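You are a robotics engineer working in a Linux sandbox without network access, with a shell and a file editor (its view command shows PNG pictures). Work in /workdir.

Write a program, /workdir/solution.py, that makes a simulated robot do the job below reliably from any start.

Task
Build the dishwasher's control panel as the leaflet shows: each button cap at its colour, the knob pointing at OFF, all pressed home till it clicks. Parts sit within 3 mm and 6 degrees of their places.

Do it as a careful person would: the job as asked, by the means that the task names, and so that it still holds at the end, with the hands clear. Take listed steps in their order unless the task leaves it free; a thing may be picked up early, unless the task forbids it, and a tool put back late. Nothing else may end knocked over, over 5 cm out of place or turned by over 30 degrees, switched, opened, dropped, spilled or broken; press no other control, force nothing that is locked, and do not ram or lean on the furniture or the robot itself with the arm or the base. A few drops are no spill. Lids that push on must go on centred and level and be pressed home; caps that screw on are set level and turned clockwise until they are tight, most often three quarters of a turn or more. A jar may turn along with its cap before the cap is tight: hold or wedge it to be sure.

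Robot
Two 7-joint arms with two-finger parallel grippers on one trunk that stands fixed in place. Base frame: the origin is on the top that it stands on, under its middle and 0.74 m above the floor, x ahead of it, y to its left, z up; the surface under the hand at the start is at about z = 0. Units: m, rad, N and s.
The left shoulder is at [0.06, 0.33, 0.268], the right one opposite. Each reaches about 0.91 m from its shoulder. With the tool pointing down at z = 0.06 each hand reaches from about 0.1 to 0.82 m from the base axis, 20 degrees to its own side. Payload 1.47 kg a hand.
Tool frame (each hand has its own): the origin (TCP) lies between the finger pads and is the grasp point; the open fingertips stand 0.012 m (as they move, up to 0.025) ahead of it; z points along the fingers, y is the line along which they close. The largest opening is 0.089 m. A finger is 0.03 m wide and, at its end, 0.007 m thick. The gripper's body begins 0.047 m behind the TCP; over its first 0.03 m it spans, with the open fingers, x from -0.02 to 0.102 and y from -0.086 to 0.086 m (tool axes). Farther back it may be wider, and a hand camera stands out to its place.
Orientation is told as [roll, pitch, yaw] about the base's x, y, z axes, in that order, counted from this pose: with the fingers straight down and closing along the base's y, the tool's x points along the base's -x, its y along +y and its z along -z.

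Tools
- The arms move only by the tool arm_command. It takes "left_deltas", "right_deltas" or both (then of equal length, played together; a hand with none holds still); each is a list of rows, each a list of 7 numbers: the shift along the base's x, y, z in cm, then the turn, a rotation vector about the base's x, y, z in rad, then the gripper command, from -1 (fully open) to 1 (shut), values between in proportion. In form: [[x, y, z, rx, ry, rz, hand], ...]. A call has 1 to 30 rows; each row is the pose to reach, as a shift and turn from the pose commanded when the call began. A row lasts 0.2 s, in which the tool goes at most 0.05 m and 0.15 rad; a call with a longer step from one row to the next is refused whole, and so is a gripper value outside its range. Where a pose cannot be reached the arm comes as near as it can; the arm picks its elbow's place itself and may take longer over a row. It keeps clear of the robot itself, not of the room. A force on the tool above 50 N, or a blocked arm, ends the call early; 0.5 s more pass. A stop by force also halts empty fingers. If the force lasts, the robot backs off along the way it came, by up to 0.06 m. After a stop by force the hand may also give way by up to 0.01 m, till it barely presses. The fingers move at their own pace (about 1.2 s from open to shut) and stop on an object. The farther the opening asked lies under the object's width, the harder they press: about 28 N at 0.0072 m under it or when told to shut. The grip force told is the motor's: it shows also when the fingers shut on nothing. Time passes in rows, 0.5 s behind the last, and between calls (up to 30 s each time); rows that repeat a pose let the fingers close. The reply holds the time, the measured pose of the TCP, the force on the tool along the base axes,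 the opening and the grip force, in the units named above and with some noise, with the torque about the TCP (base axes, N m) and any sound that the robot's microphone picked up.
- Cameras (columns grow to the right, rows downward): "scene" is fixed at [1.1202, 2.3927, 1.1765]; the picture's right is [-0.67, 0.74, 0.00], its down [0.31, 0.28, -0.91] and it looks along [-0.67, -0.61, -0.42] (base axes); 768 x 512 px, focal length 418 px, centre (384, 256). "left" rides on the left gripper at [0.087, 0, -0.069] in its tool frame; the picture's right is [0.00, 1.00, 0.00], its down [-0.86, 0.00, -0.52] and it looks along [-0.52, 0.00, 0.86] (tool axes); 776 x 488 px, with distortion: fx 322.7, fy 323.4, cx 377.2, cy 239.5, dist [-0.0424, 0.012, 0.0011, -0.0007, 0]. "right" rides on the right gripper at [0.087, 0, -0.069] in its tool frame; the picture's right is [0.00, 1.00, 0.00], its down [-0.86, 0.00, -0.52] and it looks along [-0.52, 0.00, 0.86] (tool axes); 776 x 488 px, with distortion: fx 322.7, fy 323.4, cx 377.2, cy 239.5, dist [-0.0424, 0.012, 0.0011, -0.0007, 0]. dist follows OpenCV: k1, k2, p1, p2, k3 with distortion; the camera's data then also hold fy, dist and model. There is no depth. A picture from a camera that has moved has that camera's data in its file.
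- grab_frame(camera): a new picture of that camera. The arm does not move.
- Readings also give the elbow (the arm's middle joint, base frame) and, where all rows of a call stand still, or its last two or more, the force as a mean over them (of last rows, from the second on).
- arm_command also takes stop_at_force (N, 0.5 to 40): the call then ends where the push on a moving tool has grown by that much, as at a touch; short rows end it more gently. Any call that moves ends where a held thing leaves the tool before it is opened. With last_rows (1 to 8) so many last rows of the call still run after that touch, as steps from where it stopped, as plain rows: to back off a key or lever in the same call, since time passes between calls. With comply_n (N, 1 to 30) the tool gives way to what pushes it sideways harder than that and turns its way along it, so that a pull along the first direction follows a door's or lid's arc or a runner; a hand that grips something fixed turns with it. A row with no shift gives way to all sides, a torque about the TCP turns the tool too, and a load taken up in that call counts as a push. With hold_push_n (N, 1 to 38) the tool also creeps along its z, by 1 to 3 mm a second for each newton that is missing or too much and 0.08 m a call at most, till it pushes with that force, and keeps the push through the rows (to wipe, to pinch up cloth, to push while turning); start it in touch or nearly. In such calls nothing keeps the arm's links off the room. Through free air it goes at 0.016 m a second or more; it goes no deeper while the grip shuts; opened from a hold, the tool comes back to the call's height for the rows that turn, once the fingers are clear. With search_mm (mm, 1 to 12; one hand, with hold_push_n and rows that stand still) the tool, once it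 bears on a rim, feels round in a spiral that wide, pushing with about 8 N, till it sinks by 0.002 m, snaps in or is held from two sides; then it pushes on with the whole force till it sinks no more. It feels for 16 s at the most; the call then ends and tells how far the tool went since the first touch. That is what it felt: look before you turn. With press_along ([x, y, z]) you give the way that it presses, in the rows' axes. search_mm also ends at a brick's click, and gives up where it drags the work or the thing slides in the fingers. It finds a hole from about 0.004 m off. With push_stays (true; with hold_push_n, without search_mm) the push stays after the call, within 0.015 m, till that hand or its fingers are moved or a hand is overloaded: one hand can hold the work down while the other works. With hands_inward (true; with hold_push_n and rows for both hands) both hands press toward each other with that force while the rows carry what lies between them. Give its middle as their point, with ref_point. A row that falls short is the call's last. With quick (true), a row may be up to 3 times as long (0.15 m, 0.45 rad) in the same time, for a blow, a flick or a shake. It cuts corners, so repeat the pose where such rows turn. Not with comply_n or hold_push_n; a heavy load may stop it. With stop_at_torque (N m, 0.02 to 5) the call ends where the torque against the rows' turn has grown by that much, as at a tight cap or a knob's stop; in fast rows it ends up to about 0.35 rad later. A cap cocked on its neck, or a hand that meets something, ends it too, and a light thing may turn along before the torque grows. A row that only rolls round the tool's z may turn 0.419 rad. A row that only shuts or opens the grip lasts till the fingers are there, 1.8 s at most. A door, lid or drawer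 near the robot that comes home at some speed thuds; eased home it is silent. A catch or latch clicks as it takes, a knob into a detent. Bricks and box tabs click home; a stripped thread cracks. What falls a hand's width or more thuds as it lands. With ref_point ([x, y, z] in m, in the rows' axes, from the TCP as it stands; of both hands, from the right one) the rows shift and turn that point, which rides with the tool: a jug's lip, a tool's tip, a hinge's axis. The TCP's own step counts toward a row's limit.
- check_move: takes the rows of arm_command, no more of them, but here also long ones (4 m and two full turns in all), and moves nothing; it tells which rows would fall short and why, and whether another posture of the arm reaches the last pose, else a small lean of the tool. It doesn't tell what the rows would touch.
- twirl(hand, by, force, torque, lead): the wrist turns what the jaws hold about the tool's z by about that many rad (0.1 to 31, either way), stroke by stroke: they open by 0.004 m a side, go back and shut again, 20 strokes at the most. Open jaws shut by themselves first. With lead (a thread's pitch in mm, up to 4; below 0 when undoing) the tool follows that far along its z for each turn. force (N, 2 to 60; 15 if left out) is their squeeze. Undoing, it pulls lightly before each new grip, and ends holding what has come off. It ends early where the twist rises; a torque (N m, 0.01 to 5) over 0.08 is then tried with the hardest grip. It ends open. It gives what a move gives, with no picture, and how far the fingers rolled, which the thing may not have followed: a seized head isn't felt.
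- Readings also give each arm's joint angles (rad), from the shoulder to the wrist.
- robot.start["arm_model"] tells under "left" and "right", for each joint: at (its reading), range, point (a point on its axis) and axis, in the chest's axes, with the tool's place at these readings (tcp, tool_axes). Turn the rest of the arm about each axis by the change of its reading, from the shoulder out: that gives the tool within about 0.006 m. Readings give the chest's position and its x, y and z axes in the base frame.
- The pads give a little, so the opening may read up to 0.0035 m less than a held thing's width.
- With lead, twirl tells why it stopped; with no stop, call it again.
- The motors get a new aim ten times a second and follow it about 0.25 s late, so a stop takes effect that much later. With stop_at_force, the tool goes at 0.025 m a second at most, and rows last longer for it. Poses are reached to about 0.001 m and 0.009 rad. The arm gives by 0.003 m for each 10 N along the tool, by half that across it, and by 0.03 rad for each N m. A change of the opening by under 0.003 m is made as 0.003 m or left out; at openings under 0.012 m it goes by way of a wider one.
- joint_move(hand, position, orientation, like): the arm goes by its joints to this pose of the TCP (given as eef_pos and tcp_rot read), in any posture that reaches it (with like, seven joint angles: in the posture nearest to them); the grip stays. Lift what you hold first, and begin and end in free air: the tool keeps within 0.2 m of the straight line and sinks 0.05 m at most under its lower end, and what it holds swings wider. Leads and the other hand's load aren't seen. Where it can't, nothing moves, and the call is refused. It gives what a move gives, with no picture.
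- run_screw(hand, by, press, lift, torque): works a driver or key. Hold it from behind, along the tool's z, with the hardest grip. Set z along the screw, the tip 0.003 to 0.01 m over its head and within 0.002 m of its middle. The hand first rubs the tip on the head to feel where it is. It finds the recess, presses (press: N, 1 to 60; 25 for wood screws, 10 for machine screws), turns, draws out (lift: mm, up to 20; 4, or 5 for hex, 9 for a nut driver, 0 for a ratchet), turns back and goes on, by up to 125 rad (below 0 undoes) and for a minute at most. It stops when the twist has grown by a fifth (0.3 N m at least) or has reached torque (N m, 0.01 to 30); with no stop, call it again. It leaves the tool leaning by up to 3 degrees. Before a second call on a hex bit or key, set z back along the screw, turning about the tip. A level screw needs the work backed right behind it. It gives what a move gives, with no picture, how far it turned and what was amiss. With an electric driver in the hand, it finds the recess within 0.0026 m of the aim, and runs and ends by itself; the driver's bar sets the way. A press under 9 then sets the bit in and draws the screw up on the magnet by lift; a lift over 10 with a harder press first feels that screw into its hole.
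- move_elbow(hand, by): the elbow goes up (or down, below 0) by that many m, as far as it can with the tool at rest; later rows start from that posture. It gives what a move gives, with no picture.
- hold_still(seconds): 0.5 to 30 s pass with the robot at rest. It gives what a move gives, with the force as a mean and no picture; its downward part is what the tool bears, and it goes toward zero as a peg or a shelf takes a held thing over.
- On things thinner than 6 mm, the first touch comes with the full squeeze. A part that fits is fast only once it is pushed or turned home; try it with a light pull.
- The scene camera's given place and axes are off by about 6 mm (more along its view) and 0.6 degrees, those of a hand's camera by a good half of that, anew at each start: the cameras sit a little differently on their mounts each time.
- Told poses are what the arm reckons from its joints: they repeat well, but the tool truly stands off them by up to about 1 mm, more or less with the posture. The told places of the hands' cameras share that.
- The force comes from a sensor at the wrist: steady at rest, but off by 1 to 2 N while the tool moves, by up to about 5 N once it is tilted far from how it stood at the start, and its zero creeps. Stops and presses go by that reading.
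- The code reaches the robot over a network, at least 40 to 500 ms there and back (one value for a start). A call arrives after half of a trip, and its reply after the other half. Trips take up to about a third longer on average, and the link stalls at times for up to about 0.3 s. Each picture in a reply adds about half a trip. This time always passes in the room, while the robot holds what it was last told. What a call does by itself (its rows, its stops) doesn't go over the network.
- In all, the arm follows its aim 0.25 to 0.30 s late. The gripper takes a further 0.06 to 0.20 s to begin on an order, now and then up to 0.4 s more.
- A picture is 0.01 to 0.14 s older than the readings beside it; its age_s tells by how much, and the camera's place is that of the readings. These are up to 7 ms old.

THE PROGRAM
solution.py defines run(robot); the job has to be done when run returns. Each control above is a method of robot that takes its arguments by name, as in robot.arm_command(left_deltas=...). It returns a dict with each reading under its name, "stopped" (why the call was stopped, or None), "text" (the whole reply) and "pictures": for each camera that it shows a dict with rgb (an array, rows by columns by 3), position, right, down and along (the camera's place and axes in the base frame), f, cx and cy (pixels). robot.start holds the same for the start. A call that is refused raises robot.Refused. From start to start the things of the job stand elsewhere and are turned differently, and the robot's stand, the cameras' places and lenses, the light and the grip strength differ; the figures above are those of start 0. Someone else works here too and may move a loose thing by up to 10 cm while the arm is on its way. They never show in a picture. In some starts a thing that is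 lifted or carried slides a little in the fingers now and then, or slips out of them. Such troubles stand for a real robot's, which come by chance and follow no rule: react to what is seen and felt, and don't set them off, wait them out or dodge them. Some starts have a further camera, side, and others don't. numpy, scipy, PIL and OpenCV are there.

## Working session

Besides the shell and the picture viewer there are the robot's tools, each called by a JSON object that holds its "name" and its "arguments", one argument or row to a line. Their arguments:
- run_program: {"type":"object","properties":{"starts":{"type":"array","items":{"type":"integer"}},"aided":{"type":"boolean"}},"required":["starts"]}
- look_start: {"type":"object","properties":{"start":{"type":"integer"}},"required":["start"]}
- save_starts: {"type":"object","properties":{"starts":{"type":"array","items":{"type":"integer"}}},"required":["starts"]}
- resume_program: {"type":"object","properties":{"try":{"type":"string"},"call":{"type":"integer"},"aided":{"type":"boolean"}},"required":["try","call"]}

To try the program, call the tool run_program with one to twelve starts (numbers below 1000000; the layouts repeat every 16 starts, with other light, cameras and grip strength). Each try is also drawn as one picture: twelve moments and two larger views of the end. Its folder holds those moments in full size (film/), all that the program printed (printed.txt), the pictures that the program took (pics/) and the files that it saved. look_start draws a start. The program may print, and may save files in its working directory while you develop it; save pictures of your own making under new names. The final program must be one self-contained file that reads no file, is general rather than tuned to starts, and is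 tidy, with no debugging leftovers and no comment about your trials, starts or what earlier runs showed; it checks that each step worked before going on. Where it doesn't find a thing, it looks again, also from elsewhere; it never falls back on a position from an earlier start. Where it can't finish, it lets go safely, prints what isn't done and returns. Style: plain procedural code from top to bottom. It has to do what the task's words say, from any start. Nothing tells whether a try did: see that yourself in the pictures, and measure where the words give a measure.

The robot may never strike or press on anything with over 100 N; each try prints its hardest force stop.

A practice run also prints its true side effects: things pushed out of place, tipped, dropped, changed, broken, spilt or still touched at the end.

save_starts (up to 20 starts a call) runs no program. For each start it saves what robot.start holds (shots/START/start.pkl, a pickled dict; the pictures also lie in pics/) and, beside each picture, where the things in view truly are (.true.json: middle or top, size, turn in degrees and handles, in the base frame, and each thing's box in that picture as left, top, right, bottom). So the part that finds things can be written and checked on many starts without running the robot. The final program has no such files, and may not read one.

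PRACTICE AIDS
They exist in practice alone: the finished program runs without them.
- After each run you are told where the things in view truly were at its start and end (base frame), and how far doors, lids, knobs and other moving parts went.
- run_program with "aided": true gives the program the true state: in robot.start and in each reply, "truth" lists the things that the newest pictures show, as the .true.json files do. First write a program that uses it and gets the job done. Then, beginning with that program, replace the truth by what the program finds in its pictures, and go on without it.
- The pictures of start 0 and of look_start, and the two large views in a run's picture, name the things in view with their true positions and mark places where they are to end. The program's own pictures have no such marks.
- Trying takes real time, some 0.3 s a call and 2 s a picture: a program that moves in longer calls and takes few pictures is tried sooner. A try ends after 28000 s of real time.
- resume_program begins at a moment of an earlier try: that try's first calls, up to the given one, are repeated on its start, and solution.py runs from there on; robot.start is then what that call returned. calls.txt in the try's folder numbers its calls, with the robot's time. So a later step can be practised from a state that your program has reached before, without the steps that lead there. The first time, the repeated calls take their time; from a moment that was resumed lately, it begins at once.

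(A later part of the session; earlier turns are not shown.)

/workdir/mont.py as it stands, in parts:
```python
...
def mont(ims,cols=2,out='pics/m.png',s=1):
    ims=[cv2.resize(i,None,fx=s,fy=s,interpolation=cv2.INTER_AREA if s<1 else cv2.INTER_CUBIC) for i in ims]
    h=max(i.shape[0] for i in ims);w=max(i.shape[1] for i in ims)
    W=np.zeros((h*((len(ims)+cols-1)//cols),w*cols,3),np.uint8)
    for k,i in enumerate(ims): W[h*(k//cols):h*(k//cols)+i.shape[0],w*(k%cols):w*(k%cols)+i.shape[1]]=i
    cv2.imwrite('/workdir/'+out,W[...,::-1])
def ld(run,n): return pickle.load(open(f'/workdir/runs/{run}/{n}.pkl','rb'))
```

```bash
cd /workdir && ls && cat exp9.py
```

```text
exp6.py
exp8.py
exp9.py
fit1.py
geo.py
kin.py
lib0.py
m1.npy
mont.py
pics
runs
shots
solution.py
start0
tr.py
import numpy as np, cv2, pickle
from scipy.spatial.transform import Rotation as Rot
R0=np.diag([-1.,1,-1])
def rpy(r,p,y): return Rot.from_euler('xyz',[r,p,y]).as_matrix()@R0
def torpy(R): return Rot.from_matrix(R@R0).as_euler('xyz').tolist()
S={}
import builtins
LOG=open('log.txt','w',buffering=1)
def print(*a): builtins.print(*a,file=LOG)
def call(robot,name,**k):
    r=getattr(robot,name)(**k)
    if 'left_eef_pos' in r: S['r']=r
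    return r
def pose(h):
    r=S['r']; return np.array(r[h+'_eef_pos']), rpy(*r[h+'_tcp_rot'])
def move(robot,h,p,R,g,step=0.045,**k):
    while True:
        p0,Ra=pose(h)
        d=np.array(p)-p0; w=Rot.from_matrix(R@Ra.T).as_rotvec()
        n=max(1,int(np.ceil(max(np.linalg.norm(d)/step,np.linalg.norm(w)/0.14))))
        m=min(n,30)
        rows=[[*(d*100*i/n),*(w*i/n),g] for i in range(1,m+1)]
        r=call(robot,'arm_command',**{h+'_deltas':[[float(x) for x in q] for q in rows]},**k)
        if r['stopped']: print('STOP',r['stopped'])
        if m==n or r['stopped']: return r
def snap(robot,h,name):
    r=robot.grab_frame(camera=h); p=r['pictures'][h]
    pickle.dump((p,{k:v for k,v in S['r'].items() if k!='pictures'}),open(name+'.pkl','wb'))
    return p
CAM=np.array([0.087,0,-0.069])
def tool(yaw,lean):
    return Rot.from_euler('z',yaw).as_matrix()@Rot.from_euler('y',-lean).as_matrix()@np.diag([1.,-1,-1])
def setup(robot):
    S['r']=robot.start
    p,R=pose('right')
    move(robot,'right',[p[0],p[1],0.40],R,-1)
    r=move(robot,'right',[0.53,-0.14,0.47],rpy(0,0,-0.35),-1)
    print('right',r['right_eef_pos'],r['right_elbow'])
    r=call(robot,'joint_move',hand='left',position=[0.45,0.25,0.27],orientation=torpy(tool(0,0.3)),like=[0.2,-0.3,0,2.3,0,0.9,0.2])
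    print(r['text'][:200],r['left_joint angles'],r['clock'])
def rep(t=''):
    r=S['r']; print(t,r['clock'],r['left_eef_pos'],r['left_tcp_rot'],np.round(r['left_joint angles'],2).tolist(),r['left_ft_force'],r['left_opening'],r['left_grasp_force'],r['stopped'] or '')
C={}
def gv(o): return float(np.clip(1-2*o/0.089,-1,1))
def rows(robot,ps,g=None,**k):
    if g is not None: C['g']=g
    L=[[*((p-C['p'])*100).tolist(),*Rot.from_matrix(R@C['R'].T).as_rotvec().tolist(),C['g']] for p,R in ps]
    r=call(robot,'arm_command',left_deltas=L,**k)
    C['p'],C['R']=ps[-1]
    if r['stopped'] or 'hold_push_n' in k:
        C['p']=np.array([*C['p'][:2],pose('left')[0][2]])
    ex=[l for l in r['text'].split('\n') if not l.startswith(('left','right','clock','chest','head'))]
    ex=[e for e in ex if 'as much as was asked' not in e]
    if ex: print('   >',[e[:200] for e in ex])
    return r
def go(robot,p,R=None,g=None,step=0.04,**k):
    p=np.array(p,float); R=C['R'] if R is None else R
    d=p-C['p']; w=Rot.from_matrix(R@C['R'].T).as_rotvec()
    n=max(1,int(np.ceil(max(np.linalg.norm(d)/step,np.linalg.norm(w)/0.13))))
    return rows(robot,[(C['p']+d*i/n,Rot.from_rotvec(w*i/n).as_matrix()@C['R']) for i in range(1,n+1)],g,**k)
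def settle(robot,p,R):
    p=np.array(p)
    for i in range(4):
        e=p-pose('left')[0]
        if np.linalg.norm(e[:2])<0.00045 and abs(e[2])<0.001: break
        go(robot,C['p']+e*(1 if np.linalg.norm(e)>0.001 else 0.7),R)
    C['p']=p
def log(t):
    r=S['r']; print(' ',t,r['clock'],np.round(np.array(r['left_eef_pos'])*1000,1).tolist(),r['left_tcp_rot'],'F',r['left_ft_force'],'M',r['left_moment'],r['left_opening'],r['left_grasp_force'])

def sync(robot,R):
    p,Rm=pose('left'); C['p']=p
    if np.linalg.norm(Rot.from_matrix(Rm@C['R'].T).as_rotvec())>0.008: C['R']=Rm
def push(robot,F,depth=0.035):
    p0=C['p'].copy(); u=np.array([p0[0]-0.06,p0[1]-0.33,0]); rr=np.linalg.norm(u)
    d=np.array([0,0,-1.])-np.interp(rr,[.36,.59],[.55,.42])*u/rr
    r=go(robot,p0+d*depth,step=0.0022,stop_at_force=F); C['p']=pose('left')[0]; return r
def press(robot,name,x,y,top):
    R=tool(0,0)
    go(robot,[*C['p'][:2],0.11]); go(robot,[x,y,0.11],R,1); go(robot,[x,y,top+0.025+0.005],step=0.015); settle(robot,C['p'],R)
    go(robot,C['p']-[0,0,0.012],step=0.002,stop_at_force=2); log('%s top=%.1f'%(name,pose('left')[0][2]*1000-25))
    for F in (15,28,40):
        r=push(robot,F); log('  F%d top=%.1f'%(F,pose('left')[0][2]*1000-25))
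        if 'heard' in r: break
    go(robot,C['p']+[0,0,0.03],step=0.01); sync(robot,R)
def put(robot,name,src,ztip,w,lean,dst,zh,depth,F=8):
    print(name)
    R=tool(0,lean); off=-R[:,2]*0.025
    off[2]+=0.015*abs(np.sin(lean))
    a=np.array([*src,ztip])+off
    go(robot,[*C['p'][:2],0.11]); go(robot,[*a[:2],0.11],R,gv(w+0.016))
    snap(robot,'left',name+'_a'); go(robot,a+[0,0,0.035]); snap(robot,'left',name+'_0'); go(robot,a,step=0.005,stop_at_force=5); settle(robot,a,R)
    rows(robot,[(a,R)],1); log('grip'); snap(robot,'left',name+'_1')
    if S['r']['left_opening']<w-0.004:
        rows(robot,[(a,R)],gv(w+0.016)); go(robot,[*a[:2],0.11]); return
    go(robot,a+[0,0,0.02],step=0.005); go(robot,[*a[:2],0.11]); snap(robot,'left',name+'_2')
    b=np.array([*dst,ztip+zh-0.009])+off
    go(robot,[*b[:2],0.11]); go(robot,b,step=0.015); settle(robot,b,R); log('hover'); snap(robot,'left',name+'_3')
    z0=a[2]-0.009
    r=go(robot,b-[0,0,depth],step=0.002,stop_at_force=3); log('touch bottom=%.1f'%((pose('left')[0][2]-z0)*1000))
    push(robot,F,0.015); log('push bottom=%.1f'%((pose('left')[0][2]-z0)*1000))
    rows(robot,[(C['p'],R)],gv(w+0.008))
    go(robot,C['p']+[0,0,0.04],step=0.01); sync(robot,R); snap(robot,'left',name+'_4')
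def run(robot):
    setup(robot); C['p'],C['R']=np.array([0.45,0.25,0.27]),tool(0,0.3); C['g']=-1
    def look(n,c,yaw,lean):
        R=tool(yaw,lean); go(robot,np.array(c)-R@CAM,R); snap(robot,'left',n); rep(n)
    look('s0',(.36,.2,.36),0,.2); look('s1',(.5,.2,.36),0,.45); look('s2',(.7,.2,.34),0,.55)
    look('k0',(.55,.185,.24),0,.45); look('k1',(.53,.33,.23),1.4,0); look('k2',(.62,.185,.23),0,0); look('k3',(.53,.04,.23),-1.4,0)
    go(robot,[0.5,0.3,0.11],tool(0,0))
    X,Y=0.53,0.185
    put(robot,'board',(.548,.305),.014,.026,0,(X+.018,Y),.045,.035)
    put(robot,'relay1',(.81,.31),.015,.020,.3,(X+.119,Y),.035,.02)
    press(robot,'relay1',X+.119,Y,.042)
    put(robot,'relay2',(.76,.31),.015,.020,.15,(X+.087,Y),.035,.02)
    press(robot,'relay2',X+.087,Y,.042)
    put(robot,'guide',(.815,.24),.017,.032,.3,(X-.014,Y),.037,.02)
    put(robot,'buzzer',(.76,.24),.015,.016,.15,(X+.054,Y),.035,.02)
    press(robot,'buzzer',X+.054,Y,.040)
    put(robot,'stem1',(.84,.16),.024,.012,.42,(X-.044,Y),.04,.025)
    put(robot,'stem2',(.795,.16),.024,.012,.3,(X-.071,Y),.04,.025)
    put(robot,'stem3',(.75,.16),.024,.012,.15,(X-.098,Y),.04,.025)
    put(robot,'shaft',(.305,.16),.027,.016,0,(X-.132,Y),.04,.025)
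    put(robot,'front',(.552,.055),.020,.016,0,(X+.022,Y),.065,.032)
    press(robot,'front',X+.02,Y,.066)
    put(robot,'red',(.263,.31),.0115,.02,-.1,(X-.044,Y),.063,.02)
    press(robot,'red',X-.044,Y,.064)
    put(robot,'yellow',(.211,.31),.0115,.02,-.3,(X-.071,Y),.063,.02)
    press(robot,'yellow',X-.071,Y,.064)
    put(robot,'green',(.315,.31),.0115,.02,0,(X-.098,Y),.063,.02)
    press(robot,'green',X-.098,Y,.064)
    put(robot,'knob',(.28,.235),.013,.036,0,(X-.132,Y),.066,.02)
    press(robot,'knob',X-.132,Y,.070)
    go(robot,[*C['p'][:2],0.12]); go(robot,[0.45,0.2,0.12],tool(0,0.2),-1); snap(robot,'left','all1'); go(robot,[0.5,0.32,0.11],tool(1.5,0)); snap(robot,'left','all2')
```

```bash
cd /workdir && cat geo.py && cat lib0.py && cat mont.py && cat tr.py && cat kin.py && cat fit1.py; nproc; free -g
```

```text
import numpy as np, cv2, pickle
from scipy.spatial.transform import Rotation as Rot
from scipy.optimize import least_squares
from scipy.ndimage import map_coordinates
from mont import *
from lib0 import rpy
np.set_printoptions(precision=4,suppress=True,linewidth=160)
def view(run,n):
    p,r=ld(run,n)
    C=np.array([p['right'],p['down'],p['along']]).T; U,_,V=np.linalg.svd(C)
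    v=dict(p); v['C']=U@V; v['t']=np.array(p['position']); v['r']=r
    v['Rt']=rpy(*r['left_tcp_rot']); v['tt']=np.array(r['left_eef_pos'])
    v['img']=cv2.GaussianBlur(np.sqrt(p['rgb'].astype(np.float32)/255),(0,0),0.7)
    return v
def campose(v,m):
    return v['C']@Rot.from_rotvec(m[3:6]).as_matrix(), v['t']+v['C']@m[:3]
def proj(v,m,P):
    C,t=campose(v,m); Q=(P-t)@C; z=np.maximum(Q[...,2],1e-3); x=Q[...,0]/z; y=Q[...,1]/z
    k1,k2,p1,p2,_=v['dist']; r2=np.minimum(x*x+y*y,4); s=1+k1*r2+k2*r2*r2
    return np.stack([v['f']*(x*s+2*p1*x*y+p2*(r2+2*x*x))+v['cx'], v['fy']*(y*s+p1*(r2+2*y*y)+2*p2*x*y)+v['cy']],-1)
def free(uv):
    u,w=uv[...,0],uv[...,1]; a=np.abs(u-377)
    return (u>8)&(u<768)&(w>8)&(w<455)&~((w>275)&(a>95)&(a<175+(w-275)*1.1))
def ortho(v,m,x0,x1,y0,y1,z,res):
    X,Y=np.meshgrid(np.arange(x0,x1,res),np.arange(y1,y0,-res))
    uv=proj(v,m,np.stack([X,Y,0*X+z],-1)).astype(np.float32)
    return cv2.remap(v['rgb'],uv[...,0],uv[...,1],cv2.INTER_CUBIC),free(uv)
def rect(cx,cy,z,a,b,n=None,ds=0.004):
    P=[];T=[]
    for (ux,uy),h,l in (((1,0),a/2,b),((0,1),b/2,a),((-1,0),a/2,b),((0,-1),b/2,a)):
        k=n or 20
        for s in (np.arange(k)+0.5)/k-0.5:
            P.append((cx+ux*h-uy*s*l*.9,cy+uy*h+ux*s*l*.9,z));T.append((-uy,ux,0))
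    return np.array(P),np.array(T,float)
def circ(cx,cy,z,r,n=16):
    a=np.arange(n)*2*np.pi/n
    return np.c_[cx+r*np.cos(a),cy+r*np.sin(a),0*a+z],np.c_[-np.sin(a),np.cos(a),0*a]
def search(v,m,P,T,rng,w=None):
    uv=proj(v,m,P); d=proj(v,m,P+1e-4*T)-uv; d/=np.linalg.norm(d,axis=1,keepdims=True)+1e-12
    n=np.c_[-d[:,1],d[:,0]]
    s=np.arange(-rng-1,rng+1.01,0.5)
    prof=0
    for o in (-1,0,1):
        q=(uv[:,None]+n[:,None]*s[None,:,None]+o*d[:,None]).astype(np.float32)
        prof=prof+cv2.remap(v['img'],q[...,0],q[...,1],cv2.INTER_CUBIC)/3
    g=prof[:,2:]-prof[:,:-2]
    g=np.linalg.norm(g,axis=2) if w is None else g@np.array(w)
    i=np.clip(g.argmax(1),1,g.shape[1]-2); k=np.arange(len(g))
    a,b,c=g[k,i-1],g[k,i],g[k,i+1]
    off=s[i+1]+0.5*np.clip(0.5*(a-c)/np.minimum(a-2*b+c,-1e-9),-1,1)
    ok=free(uv)&(b>0.012)&(b>=a)&(b>=c)
    return uv+n*off[:,None],n,ok
def gridview(v,m,cx,cy,x0,x1,y0,y1,z,res=0.0002,gam=0.75):
    im=ortho(v,m,cx+x0,cx+x1,cy+y0,cy+y1,z,res)[0]; im=(255*(im/255.)**gam).astype(np.uint8)
    for x in np.arange(np.ceil(x0*100),x1*100):
        u=int(round((x/100-x0)/res)); cv2.line(im,(u,0),(u,12),(255,0,255),1); cv2.putText(im,'%d'%(x*10),(u-14,26),0,0.4,(255,0,255))
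        for y in np.arange(np.ceil(y0*100),y1*100):
            w=int(round((y1-y/100)/res)); im[max(w-1,0):w+1,max(u-1,0):u+1]=(255,0,255)
    for y in np.arange(np.ceil(y0*100),y1*100):
        w=int(round((y1-y/100)/res)); cv2.putText(im,'%d'%(y*10),(0,w+4),0,0.4,(255,0,255))
    return im
import numpy as np, cv2, pickle
from scipy.spatial.transform import Rotation as Rot
R0=np.diag([-1.,1,-1])
def rpy(r,p,y): return Rot.from_euler('xyz',[r,p,y]).as_matrix()@R0
def torpy(R): return Rot.from_matrix(R@R0).as_euler('xyz').tolist()
S={}
def call(robot,name,**k):
    r=getattr(robot,name)(**k)
    if 'left_eef_pos' in r: S['r']=r
    return r
def pose(h):
    r=S['r']; return np.array(r[h+'_eef_pos']), rpy(*r[h+'_tcp_rot'])
def move(robot,h,p,R,g,step=0.045,**k):
    while True:
        p0,Ra=pose(h)
        d=np.array(p)-p0; w=Rot.from_matrix(R@Ra.T).as_rotvec()
        n=max(1,int(np.ceil(max(np.linalg.norm(d)/step,np.linalg.norm(w)/0.14))))
        m=min(n,30)
        rows=[[*(d*100*i/n),*(w*i/n),g] for i in range(1,m+1)]
        r=call(robot,'arm_command',**{h+'_deltas':[[float(x) for x in q] for q in rows]},**k)
        if r['stopped']: print('STOP',r['stopped'])
        if m==n or r['stopped']: return r
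def snap(robot,h,name):
    r=robot.grab_frame(camera=h); p=r['pictures'][h]
    pickle.dump((p,{k:v for k,v in S['r'].items() if k!='pictures'}),open(name+'.pkl','wb'))
    return p
CAM=np.array([0.087,0,-0.069])
def tool(yaw,lean):
    return Rot.from_euler('z',yaw).as_matrix()@Rot.from_euler('y',-lean).as_matrix()@np.diag([1.,-1,-1])
def setup(robot):
    S['r']=robot.start
    p,R=pose('right')
    move(robot,'right',[p[0],p[1],0.40],R,-1)
    r=move(robot,'right',[0.53,-0.14,0.47],rpy(0,0,-0.35),-1)
    print('right',r['right_eef_pos'],r['right_elbow'])
    r=call(robot,'joint_move',hand='left',position=[0.45,0.25,0.27],orientation=torpy(tool(0,0.3)),like=[0.2,-0.3,0,2.3,0,0.9,0.2])
    print(r['text'][:200],r['left_joint angles'],r['clock'])
def rep(t=''):
    r=S['r']; print(t,r['clock'],r['left_eef_pos'],r['left_tcp_rot'],np.round(r['left_joint angles'],2).tolist(),r['left_ft_force'],r['left_opening'],r['left_grasp_force'],r['stopped'] or '')
import pickle,cv2,numpy as np,sys
def mont(ims,cols=2,out='pics/m.png',s=1):
    ims=[cv2.resize(i,None,fx=s,fy=s,interpolation=cv2.INTER_AREA if s<1 else cv2.INTER_CUBIC) for i in ims]
    h=max(i.shape[0] for i in ims);w=max(i.shape[1] for i in ims)
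    W=np.zeros((h*((len(ims)+cols-1)//cols),w*cols,3),np.uint8)
    for k,i in enumerate(ims): W[h*(k//cols):h*(k//cols)+i.shape[0],w*(k%cols):w*(k%cols)+i.shape[1]]=i
    cv2.imwrite('/workdir/'+out,W[...,::-1])
def ld(run,n): return pickle.load(open(f'/workdir/runs/{run}/{n}.pkl','rb'))
import json,glob,sys
def truth(s):
    out={}
    for f in glob.glob(f'/workdir/shots/{s}/pics/*.true.json'):
        for t in json.load(open(f))['things']:
            out[(t['name'],tuple(t['centre']))]=t
    return sorted(out.values(),key=lambda t:t['name'])
if __name__=='__main__':
  for s in sys.argv[1:]:
    print('start',s)
    for t in truth(s):
        print('  ',t['name'],t['centre'],t['size'],t['yaw'],t['tilt'],{k:v for k,v in t.items() if k not in('name','centre','size','yaw','tilt','box','foot_top_z')})
import numpy as np, pickle
from scipy.spatial.transform import Rotation as Rot
from scipy.optimize import least_squares
st=pickle.load(open('/workdir/shots/0/start.pkl','rb'))
def fk(q,h='left',st=st,pts=False):
    m=st['arm_model'][h]; R=np.eye(3); t=np.zeros(3); P=[]
    for qi,a,p,ax in zip(q,m['at'],m['point'],m['axis']):
        p=np.array(p); P.append(R@p+t)
        Q=Rot.from_rotvec(np.array(ax)/np.linalg.norm(ax)*(qi-a)).as_matrix()
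        t=t+R@(p-Q@p); R=R@Q
    c=np.array(st['chest position'])
    if pts: return np.array(P)+c
    return R@np.array(m['tcp'])+t+c, R@np.array(m['tool_axes']).T
def ik(p,R,q0,h='left'):
    def f(q):
        a,B=fk(q,h); return np.r_[a-p,0.3*Rot.from_matrix(B@R.T).as_rotvec(),0.003*q[2]]
    rg=np.array(st['arm_model'][h]['range'])
    s=least_squares(f,q0,bounds=(rg[:,0],rg[:,1])); return s.x,np.linalg.norm(s.fun[:6])
def tool(yaw,lean):
    return Rot.from_euler('z',yaw).as_matrix()@Rot.from_euler('y',-lean).as_matrix()@np.diag([1.,-1,-1])
if __name__=='__main__':
    np.set_printoptions(precision=3,suppress=True)
    print(st['arm_model']['left']['tool_axes'], fk(st['left_joint angles']))
    for p,l in [((0.5,0.2,0.25),0),((0.5,0.2,0.25),0.5),((.53,.185,.05),0),((.53,.185,.05),.5),((.211,.31,.035),0),((.211,.31,.035),0.3),((.211,.31,.1),0),((.211,.31,.1),0.5),((.263,.31,.035),0),((.305,.16,.05),0),((.75,.16,.05),0),((.75,.16,.05),0.2),((.84,.16,.05),0.3),((.84,.16,.05),0.4),((.84,.16,.05),0.5),((.84,.16,.1),0.5),((.81,.31,.035),0.2),((.81,.31,.035),0.3),((.815,.24,.04),.3),((.9,.31,.035),0.7)]:
        q,e=ik(np.array(p),tool(0,l),[0.3,-0.3,0,1.8,0,1.4,0.3]); print(p,l,q,round(e,4),fk(q,pts=True)[3])
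    q,e=ik(np.array([.44,-.22,.43]),Rot.from_euler('z',-0.45).as_matrix()@np.diag([-1.,1,-1]),st['right_joint angles'],'right'); print(q,e,fk(q,'right',pts=True))
    r=pickle.load(open('runs/003_start0/leaf0.pkl','rb'))[1]; print(r['right_eef_pos'],r['right_elbow'],r['right_joint angles'],fk(r['right_joint angles'],'right',pts=True))
from geo import *
V=[view('004_start1','v%02d'%i) for i in range(35)]; m=np.load('m1.npy')
def fit(name,fn,x0,views,rngs=(4,3,2,1.5),w=None,vis=None):
    x=np.array(x0,float)/1000
    for rng in rngs:
        obs=[]
        for i in views:
            v=V[i]; P,T=fn(x); q,n,ok=search(v,m,P,T,rng,None if w is None else -np.array(w))
            N=np.c_[T[:,1],-T[:,0],T[:,2]]; s=((v['t']-P)*N).sum(1)
            if vis=='far': ok&=s<0
            if vis=='near': ok&=s>0
            if np.linalg.norm(P.mean(0)-v['t'])<0.26 and ok.sum()>2: obs.append((v,q[ok],n[ok],ok))
        f=lambda z: np.concatenate([((proj(v,m,fn(z)[0][ok])-q)*n).sum(1) for v,q,n,ok in obs])
        s=least_squares(f,x,loss='cauchy',f_scale=.6,x_scale=1e-3); x=s.x
    print(name,np.round(x*1000,1),len(obs),len(s.fun),round(np.median(np.abs(s.fun)),2))
A=range(35)
C=lambda cx,cy:(lambda x:circ(cx+x[0],cy+x[1],x[2],x[3],24))
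Rc=lambda cx,cy:(lambda x:rect(cx+x[0],cy+x[1],x[2],x[3],x[4],6))
if __name__=='__main__':
  for n,x in [('hole1',(-148,-20,11,4)),('hole2',(148,0,11,4))]: fit(n,C(.53,.305),x,A,w=[1,-.5,0],vis='near')
  for n,x in [('shaftsock',(-132,0,22,11.5)),('buzzsock',(54,0,15,11.5))]: fit(n,C(.53,.305),x,A,w=[1,0,0],vis='far')
  for n,x in [('s1',(-98,0,22,9)),('s2',(-71,0,22,9)),('s3',(-44,0,22,9))]: fit(n,C(.53,.305),x,A,w=[0,-1,0],vis='far')
  for n,x in [('r1',(88,0,15,24,28)),('r2',(120,0,15,24,28))]: fit(n,Rc(.53,.305),x,A,w=[1,0,0],vis='far')
  fit('guide',Rc(.53,.305),(-14,0,15,19,39),A,w=[0,-1,0],vis='far')
  fit('cube',Rc(.53,.305),(18,0,28,26,26),A,w=[1,0,-.5],vis='far')
  for n,x in [('f0',(-132,0,18.5,9)),('f1',(-98,0,18.5,7)),('f2',(-71,0,18.5,7)),('f3',(-44,0,18.5,7)),('g1',(-14,-11,18.5,3.5)),('g2',(-14,0,18.5,3.5))]: fit(n,C(.53,.055),x,A,w=[-1,-1,-1],vis='near')
  for n,x in [('m1',(-98,-20.5,18.5,18,8)),('m2',(-71,-20.5,18.5,18,8)),('m3',(-44,-20.5,18.5,18,8))]: fit(n,Rc(.53,.055),x,A,w=[0,0,-1])
  fit('handle',Rc(.53,.055),(40,0,33,70,15),A,w=[-1,0,0],vis='far',rngs=(8,5,3,2))
  fit('front',lambda x:rect(.53+x[0],.055+x[1],x[2],x[3],x[4],20),(0,0,18.5,344,84),A,w=[-.5,0,1],vis='far')
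  fit('board',lambda x:rect(.53+x[0],.305+x[1],x[2],x[3],x[4],20),(0,0,11,316,60),A,w=[-1,1,0],vis='far')
  fit('case',lambda x:rect(.53+x[0],.185+x[1],x[2],x[3],x[4],20),(0,0,45,344,84),A,w=[-1,0,.7],vis='far')
  for n,c,x,w in [('green',(.315,.31),(0,0,21.5,10),[-1,.5,0]),('red',(.263,.31),(0,0,21.5,10),[.5,-1,0]),('yellow',(.211,.31),(0,0,21.5,10),[.5,0,-1]),('knob',(.28,.235),(0,0,27,18),[-1,0,0]),('shaft',(.305,.16),(0,0,45,8),[-1,0,1]),('buzzer',(.76,.24),(0,0,25,8),[-1,0,0]),('stem',(.75,.16),(0,0,42,6),[0,0,1]),('stem',(.795,.16),(0,0,42,6),[0,0,1])]: fit(n,C(*c),x,A,w=w,vis='far')
  fit('relay',Rc(.76,.31),(0,0,27,16,20),A,w=[-1,0,1],vis='far')
  fit('relay',Rc(.81,.31),(0,0,27,16,20),A,w=[-1,0,1],vis='far')
  fit('lguide',Rc(.815,.24),(0,0,27,12,32),A,w=[.5,0,-1],vis='far')
2
               total        used        free      shared  buff/cache   available
Mem:               3           0           3           0           0           3
Swap:              0           0           0
```

```bash
cd /workdir && ls runs runs/009_start9 | head -150 | tr '\n' ' '; python3 -c "
from mont import *
mont([ld('009_start9',n)[0]['rgb'] for n in ['s0','s1','s2','k0','k1','k2']],2)
"; cat runs/009_start9/log.txt | cut -c1-200 | head -60
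```

```text
runs: 002_start7 003_start0 004_start1 005_start1 006_start1 007_start1 008_start1 009_start0 009_start3 009_start4 009_start5 009_start6 009_start7 009_start8 009_start9  runs/009_start9: all1.pkl all2.pkl board_0.pkl board_1.pkl board_2.pkl board_3.pkl board_4.pkl board_a.pkl buzzer_0.pkl buzzer_1.pkl buzzer_2.pkl buzzer_3.pkl buzzer_4.pkl buzzer_a.pkl calls.txt film film.png front_0.pkl front_1.pkl front_2.pkl front_3.pkl front_4.pkl front_a.pkl green_0.pkl green_1.pkl green_2.pkl green_3.pkl green_4.pkl green_a.pkl guide_0.pkl guide_1.pkl guide_2.pkl guide_3.pkl guide_4.pkl guide_a.pkl k0.pkl k1.pkl k2.pkl k3.pkl knob_0.pkl knob_1.pkl knob_2.pkl knob_3.pkl knob_4.pkl knob_a.pkl log.txt pics printed.txt red_0.pkl red_1.pkl red_2.pkl red_3.pkl red_4.pkl red_a.pkl relay1_0.pkl relay1_1.pkl relay1_2.pkl relay1_3.pkl relay1_4.pkl relay1_a.pkl relay2_0.pkl relay2_1.pkl relay2_2.pkl relay2_3.pkl relay2_4.pkl relay2_a.pkl s0.pkl s1.pkl s2.pkl shaft_0.pkl shaft_1.pkl shaft_2.pkl shaft_3.pkl shaft_4.pkl shaft_a.pkl solution.py stem1_0.pkl stem1_1.pkl stem1_2.pkl stem1_3.pkl stem1_4.pkl stem1_a.pkl stem2_0.pkl stem2_1.pkl stem2_2.pkl stem2_3.pkl stem2_4.pkl stem2_a.pkl stem3_0.pkl stem3_1.pkl stem3_2.pkl stem3_3.pkl stem3_4.pkl stem3_a.pkl yellow_0.pkl yellow_1.pkl yellow_2.pkl yellow_3.pkl yellow_4.pkl yellow_a.pkl right [0.5298, -0.1402, 0.4713] [0.181, -0.2839, 0.5358]
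clock: 6.4
left_eef_pos: [0.4495, 0.2499, 0.2694]
left_tcp_rot: [0.0, 0.299, 3.142]
left_ft_force: [-0.1, -0.1, 0.0]
left_moment: [0.02, 0.01, 0.0]
left_opening: 0.0887
left_grasp_force: 0.1
left_join [0.246, -0.485, -0.01, 2.473, -0.096, 0.867, 0.286] 6.4
s0 8.2 [0.2882, 0.2001, 0.2748] [0.002, 0.199, -3.138] [0.38, -0.95, 0.17, 2.67, 0.05, 1.24, 0.48] [0.1, -0.5, -0.1] 0.0887 0.0 
s1 10.3 [0.4519, 0.1999, 0.26] [-0.002, 0.447, 3.142] [0.2, -0.5, 0.17, 2.57, -0.12, 0.65, 0.45] [-0.4, -0.2, 0.0] 0.0887 0.1 
s2 13.1 [0.6608, 0.1998, 0.2366] [-0.002, 0.549, -3.141] [0.08, 0.17, 0.16, 2.02, -0.35, 0.44, 0.5] [-0.3, 0.3, 0.1] 0.0887 0.0 
k0 15.8 [0.502, 0.1855, 0.14] [0.002, 0.448, -3.14] [0.12, -0.08, 0.18, 2.56, -0.5, 0.25, 0.77] [-0.3, 0.3, -0.3] 0.0887 0.0 
k1 19.3 [0.5157, 0.2445, 0.1612] [0.0, 0.0, -1.738] [0.05, 0.06, 0.13, 2.17, -0.01, 0.91, 1.6] [-0.3, -0.1, 0.3] 0.0887 0.0 
k2 22.6 [0.5336, 0.1846, 0.1612] [-0.002, 0.002, -3.14] [0.06, 0.16, 0.25, 2.05, -0.05, 0.94, 0.34] [-0.2, 0.2, 0.0] 0.0887 0.2 
k3 25.6 [0.5155, 0.1259, 0.1611] [-0.005, 0.0, 1.74] [0.04, 0.18, 0.4, 2.04, -0.09, 0.94, -0.91] [-0.2, 0.1, 0.1] 0.0887 0.0 
board
  grip 36.3 [548.1, 305.3, 39.3] [-0.004, 0.002, 3.14] F [0.1, 0.0, 0.3] M [-0.02, -0.2, 0.03] 0.0261 27.8
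  hover 45.5 [548.6, 185.1, 74.7] [-0.003, 0.002, 3.14] F [0.2, 0.2, -0.7] M [-0.03, 0.0, 0.0] 0.0261 28.0
  touch bottom=31.3 48.1 [549.0, 184.9, 61.3] [-0.003, 0.002, 3.14] F [-0.4, 0.2, -1.0] M [-0.03, -0.05, 0.0] 0.0261 28.3
  push bottom=21.3 50.8 [544.2, 186.3, 51.3] [-0.001, 0.005, 3.142] F [0.3, 0.3, 0.3] M [-0.04, -0.18, 0.01] 0.0261 28.2
relay1
  grip 64.7 [802.9, 309.9, 43.5] [0.0, 0.302, -3.14] F [-0.4, -0.1, 0.4] M [0.03, -0.03, 0.01] 0.02 28.2
  hover 75.0 [641.0, 184.9, 69.2] [-0.002, 0.3, -3.142] F [0.0, 0.2, 0.1] M [-0.01, 0.02, -0.01] 0.02 27.8
  touch bottom=27.0 77.2 [641.7, 184.6, 61.3] [0.0, 0.302, -3.142] F [0.0, 0.1, 1.0] M [0.01, 0.05, 0.0] 0.02 27.7
  push bottom=24.3 79.2 [639.3, 184.8, 58.6] [-0.004, 0.305, -3.141] F [-0.2, 0.0, 1.4] M [0.02, 0.05, 0.01] 0.02 28.5
  relay1 top=41.7 87.8 [649.5, 184.7, 66.7] [0.0, -0.002, -3.138] F [0.0, 0.2, 0.9] M [-0.02, 0.02, 0.01] 0.0 22.3
    F15 top=41.8 90.0 [648.5, 184.5, 66.8] [0.002, 0.011, -3.138] F [-0.3, 0.1, 1.6] M [0.0, 0.03, 0.0] 0.0 22.1
   > ['heard: snap']
    F28 top=40.6 93.4 [647.6, 184.8, 65.6] [0.007, 0.009, -3.138] F [-0.6, 0.4, 2.0] M [-0.02, 0.07, -0.01] 0.0 22.8
relay2
  grip 102.6 [756.2, 309.8, 41.9] [-0.002, 0.15, 3.14] F [-0.2, 0.3, 0.6] M [-0.03, -0.01, -0.01] 0.02 27.9
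  hover 108.9 [613.5, 184.7, 67.9] [-0.002, 0.15, 3.14] F [0.2, 0.3, 0.5] M [-0.06, 0.04, 0.0] 0.02 27.5
  touch bottom=26.9 111.2 [614.3, 185.1, 59.9] [-0.002, 0.15, 3.14] F [-0.3, 0.3, 1.0] M [-0.02, -0.01, 0.0] 0.02 28.2
  push bottom=26.9 113.0 [612.8, 185.1, 59.9] [0.0, 0.161, 3.14] F [-0.3, 0.3, 1.4] M [-0.03, 0.02, -0.01] 0.02 27.8
  relay2 top=44.3 121.4 [616.4, 184.9, 69.3] [0.0, -0.003, 3.142] F [0.4, -0.1, 1.0] M [0.0, 0.02, 0.0] 0.0 22.2
    F15 top=44.3 123.5 [616.1, 184.7, 69.3] [-0.002, 0.01, 3.14] F [-0.3, 0.2, 1.6] M [-0.05, 0.0, -0.01] 0.0 22.1
    F28 top=44.4 126.8 [616.0, 185.6, 69.4] [0.002, 0.009, 3.142] F [-0.6, 0.1, 2.4] M [0.01, -0.03, 0.0] 0.0 21.9
    F40 top=44.2 130.8 [614.9, 185.7, 69.2] [0.009, 0.04, 3.142] F [-0.4, 0.4, 4.0] M [-0.01, 0.03, 0.01] 0.0 22.0
guide
  grip 142.4 [808.0, 239.9, 45.4] [0.0, 0.298, 3.138] F [0.2, 0.0, 0.4] M [0.01, 0.05, 0.0] 0.0319 27.8
  hover 150.3 [508.9, 185.2, 73.0] [0.0, 0.298, 3.138] F [0.3, 0.2, 0.2] M [0.0, 0.07, -0.01] 0.0319 27.8
  touch bottom=29.1 152.5 [509.1, 185.1, 65.4] [0.0, 0.298, 3.138] F [0.0, 0.3, 1.0] M [-0.03, 0.03, -0.01] 0.0319 28.2
  push bottom=28.7 154.0 [507.9, 184.7, 65.0] [0.0, 0.305, 3.138] F [-0.4, 0.1, 0.1] M [0.01, 0.05, 0.0] 0.0319 28.2
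buzzer
  grip 165.6 [756.4, 240.2, 42.0] [0.0, 0.148, 3.14] F [0.2, 0.2, 0.4] M [-0.02, 0.04, 0.0] 0.0159 28.0
  hover 173.1 [580.5, 185.2, 67.5] [0.0, 0.148, 3.14] F [-0.2, 0.1, 0.2] M [0.0, -0.02, 0.01] 0.0159 28.0
  touch bottom=27.0 175.4 [580.9, 185.0, 60.0] [0.0, 0.148, 3.14] F [-0.1, 0.1, 0.9] M [-0.01, -0.01, 0.0] 0.0159 27.6
  push bottom=26.9 177.0 [580.5, 185.1, 59.9] [0.002, 0.157, 3.14] F [-0.1, 0.1, 0.6] M [0.0, 0.02, 0.0] 0.0159 27.8
  buzzer top=42.6 188.0 [584.2, 184.8, 67.6] [0.003, 0.003, -3.138] F [0.2, 0.1, 1.1] M [-0.02, -0.02, 0.01] 0.0 21.6
    F15 top=42.3 190.2 [584.1, 184.3, 67.3] [0.002, 0.012, -3.14] F [0.0, 0.1, 2.3] M [0.02, 0.0, 0.01] 0.0 22.2
    F28 top=42.3 193.4 [583.4, 184.4, 67.3] [0.009, 0.029, -3.138] F [-0.5, 0.4, 2.6] M [-0.02, -0.01, 0.01] 0.0 22.3
    F40 top=42.1 197.4 [582.8, 184.9, 67.1] [0.018, 0.07, -3.137] F [-0.4, 0.9, 4.1] M [0.0, 0.01, 0.02] 0.0 22.2
stem1
  grip 206.8 [830.3, 159.9, 52.7] [0.0, 0.417, 3.14] F [-0.1, 0.2, 0.7] M [0.0, 0.01, -0.01] 0.0119 28.3
  hover 216.2 [475.8, 185.1, 83.8] [0.0, 0.415, 3.14] F [0.3, 0.3, 0.3] M [-0.01, 0.07, -0.01] 0.0119 28.0
  touch bottom=28.5 218.7 [475.3, 185.2, 72.4] [0.0, 0.415, 3.14] F [-0.3, 0.1, 0.3] M [0.01, -0.01, 0.0] 0.0119 27.5
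  push bottom=22.7 220.8 [473.1, 186.6, 66.6] [0.0, 0.424, 3.141] F [-0.2, 0.0, 0.9] M [0.02, 0.03, 0.0] 0.0119 27.7
stem2
  grip 233.5 [787.5, 160.1, 53.0] [-0.002, 0.299, 3.142] F [-0.1, 0.3, 0.4] M [-0.01, 0.01, -0.01] 0.0119 28.0
```

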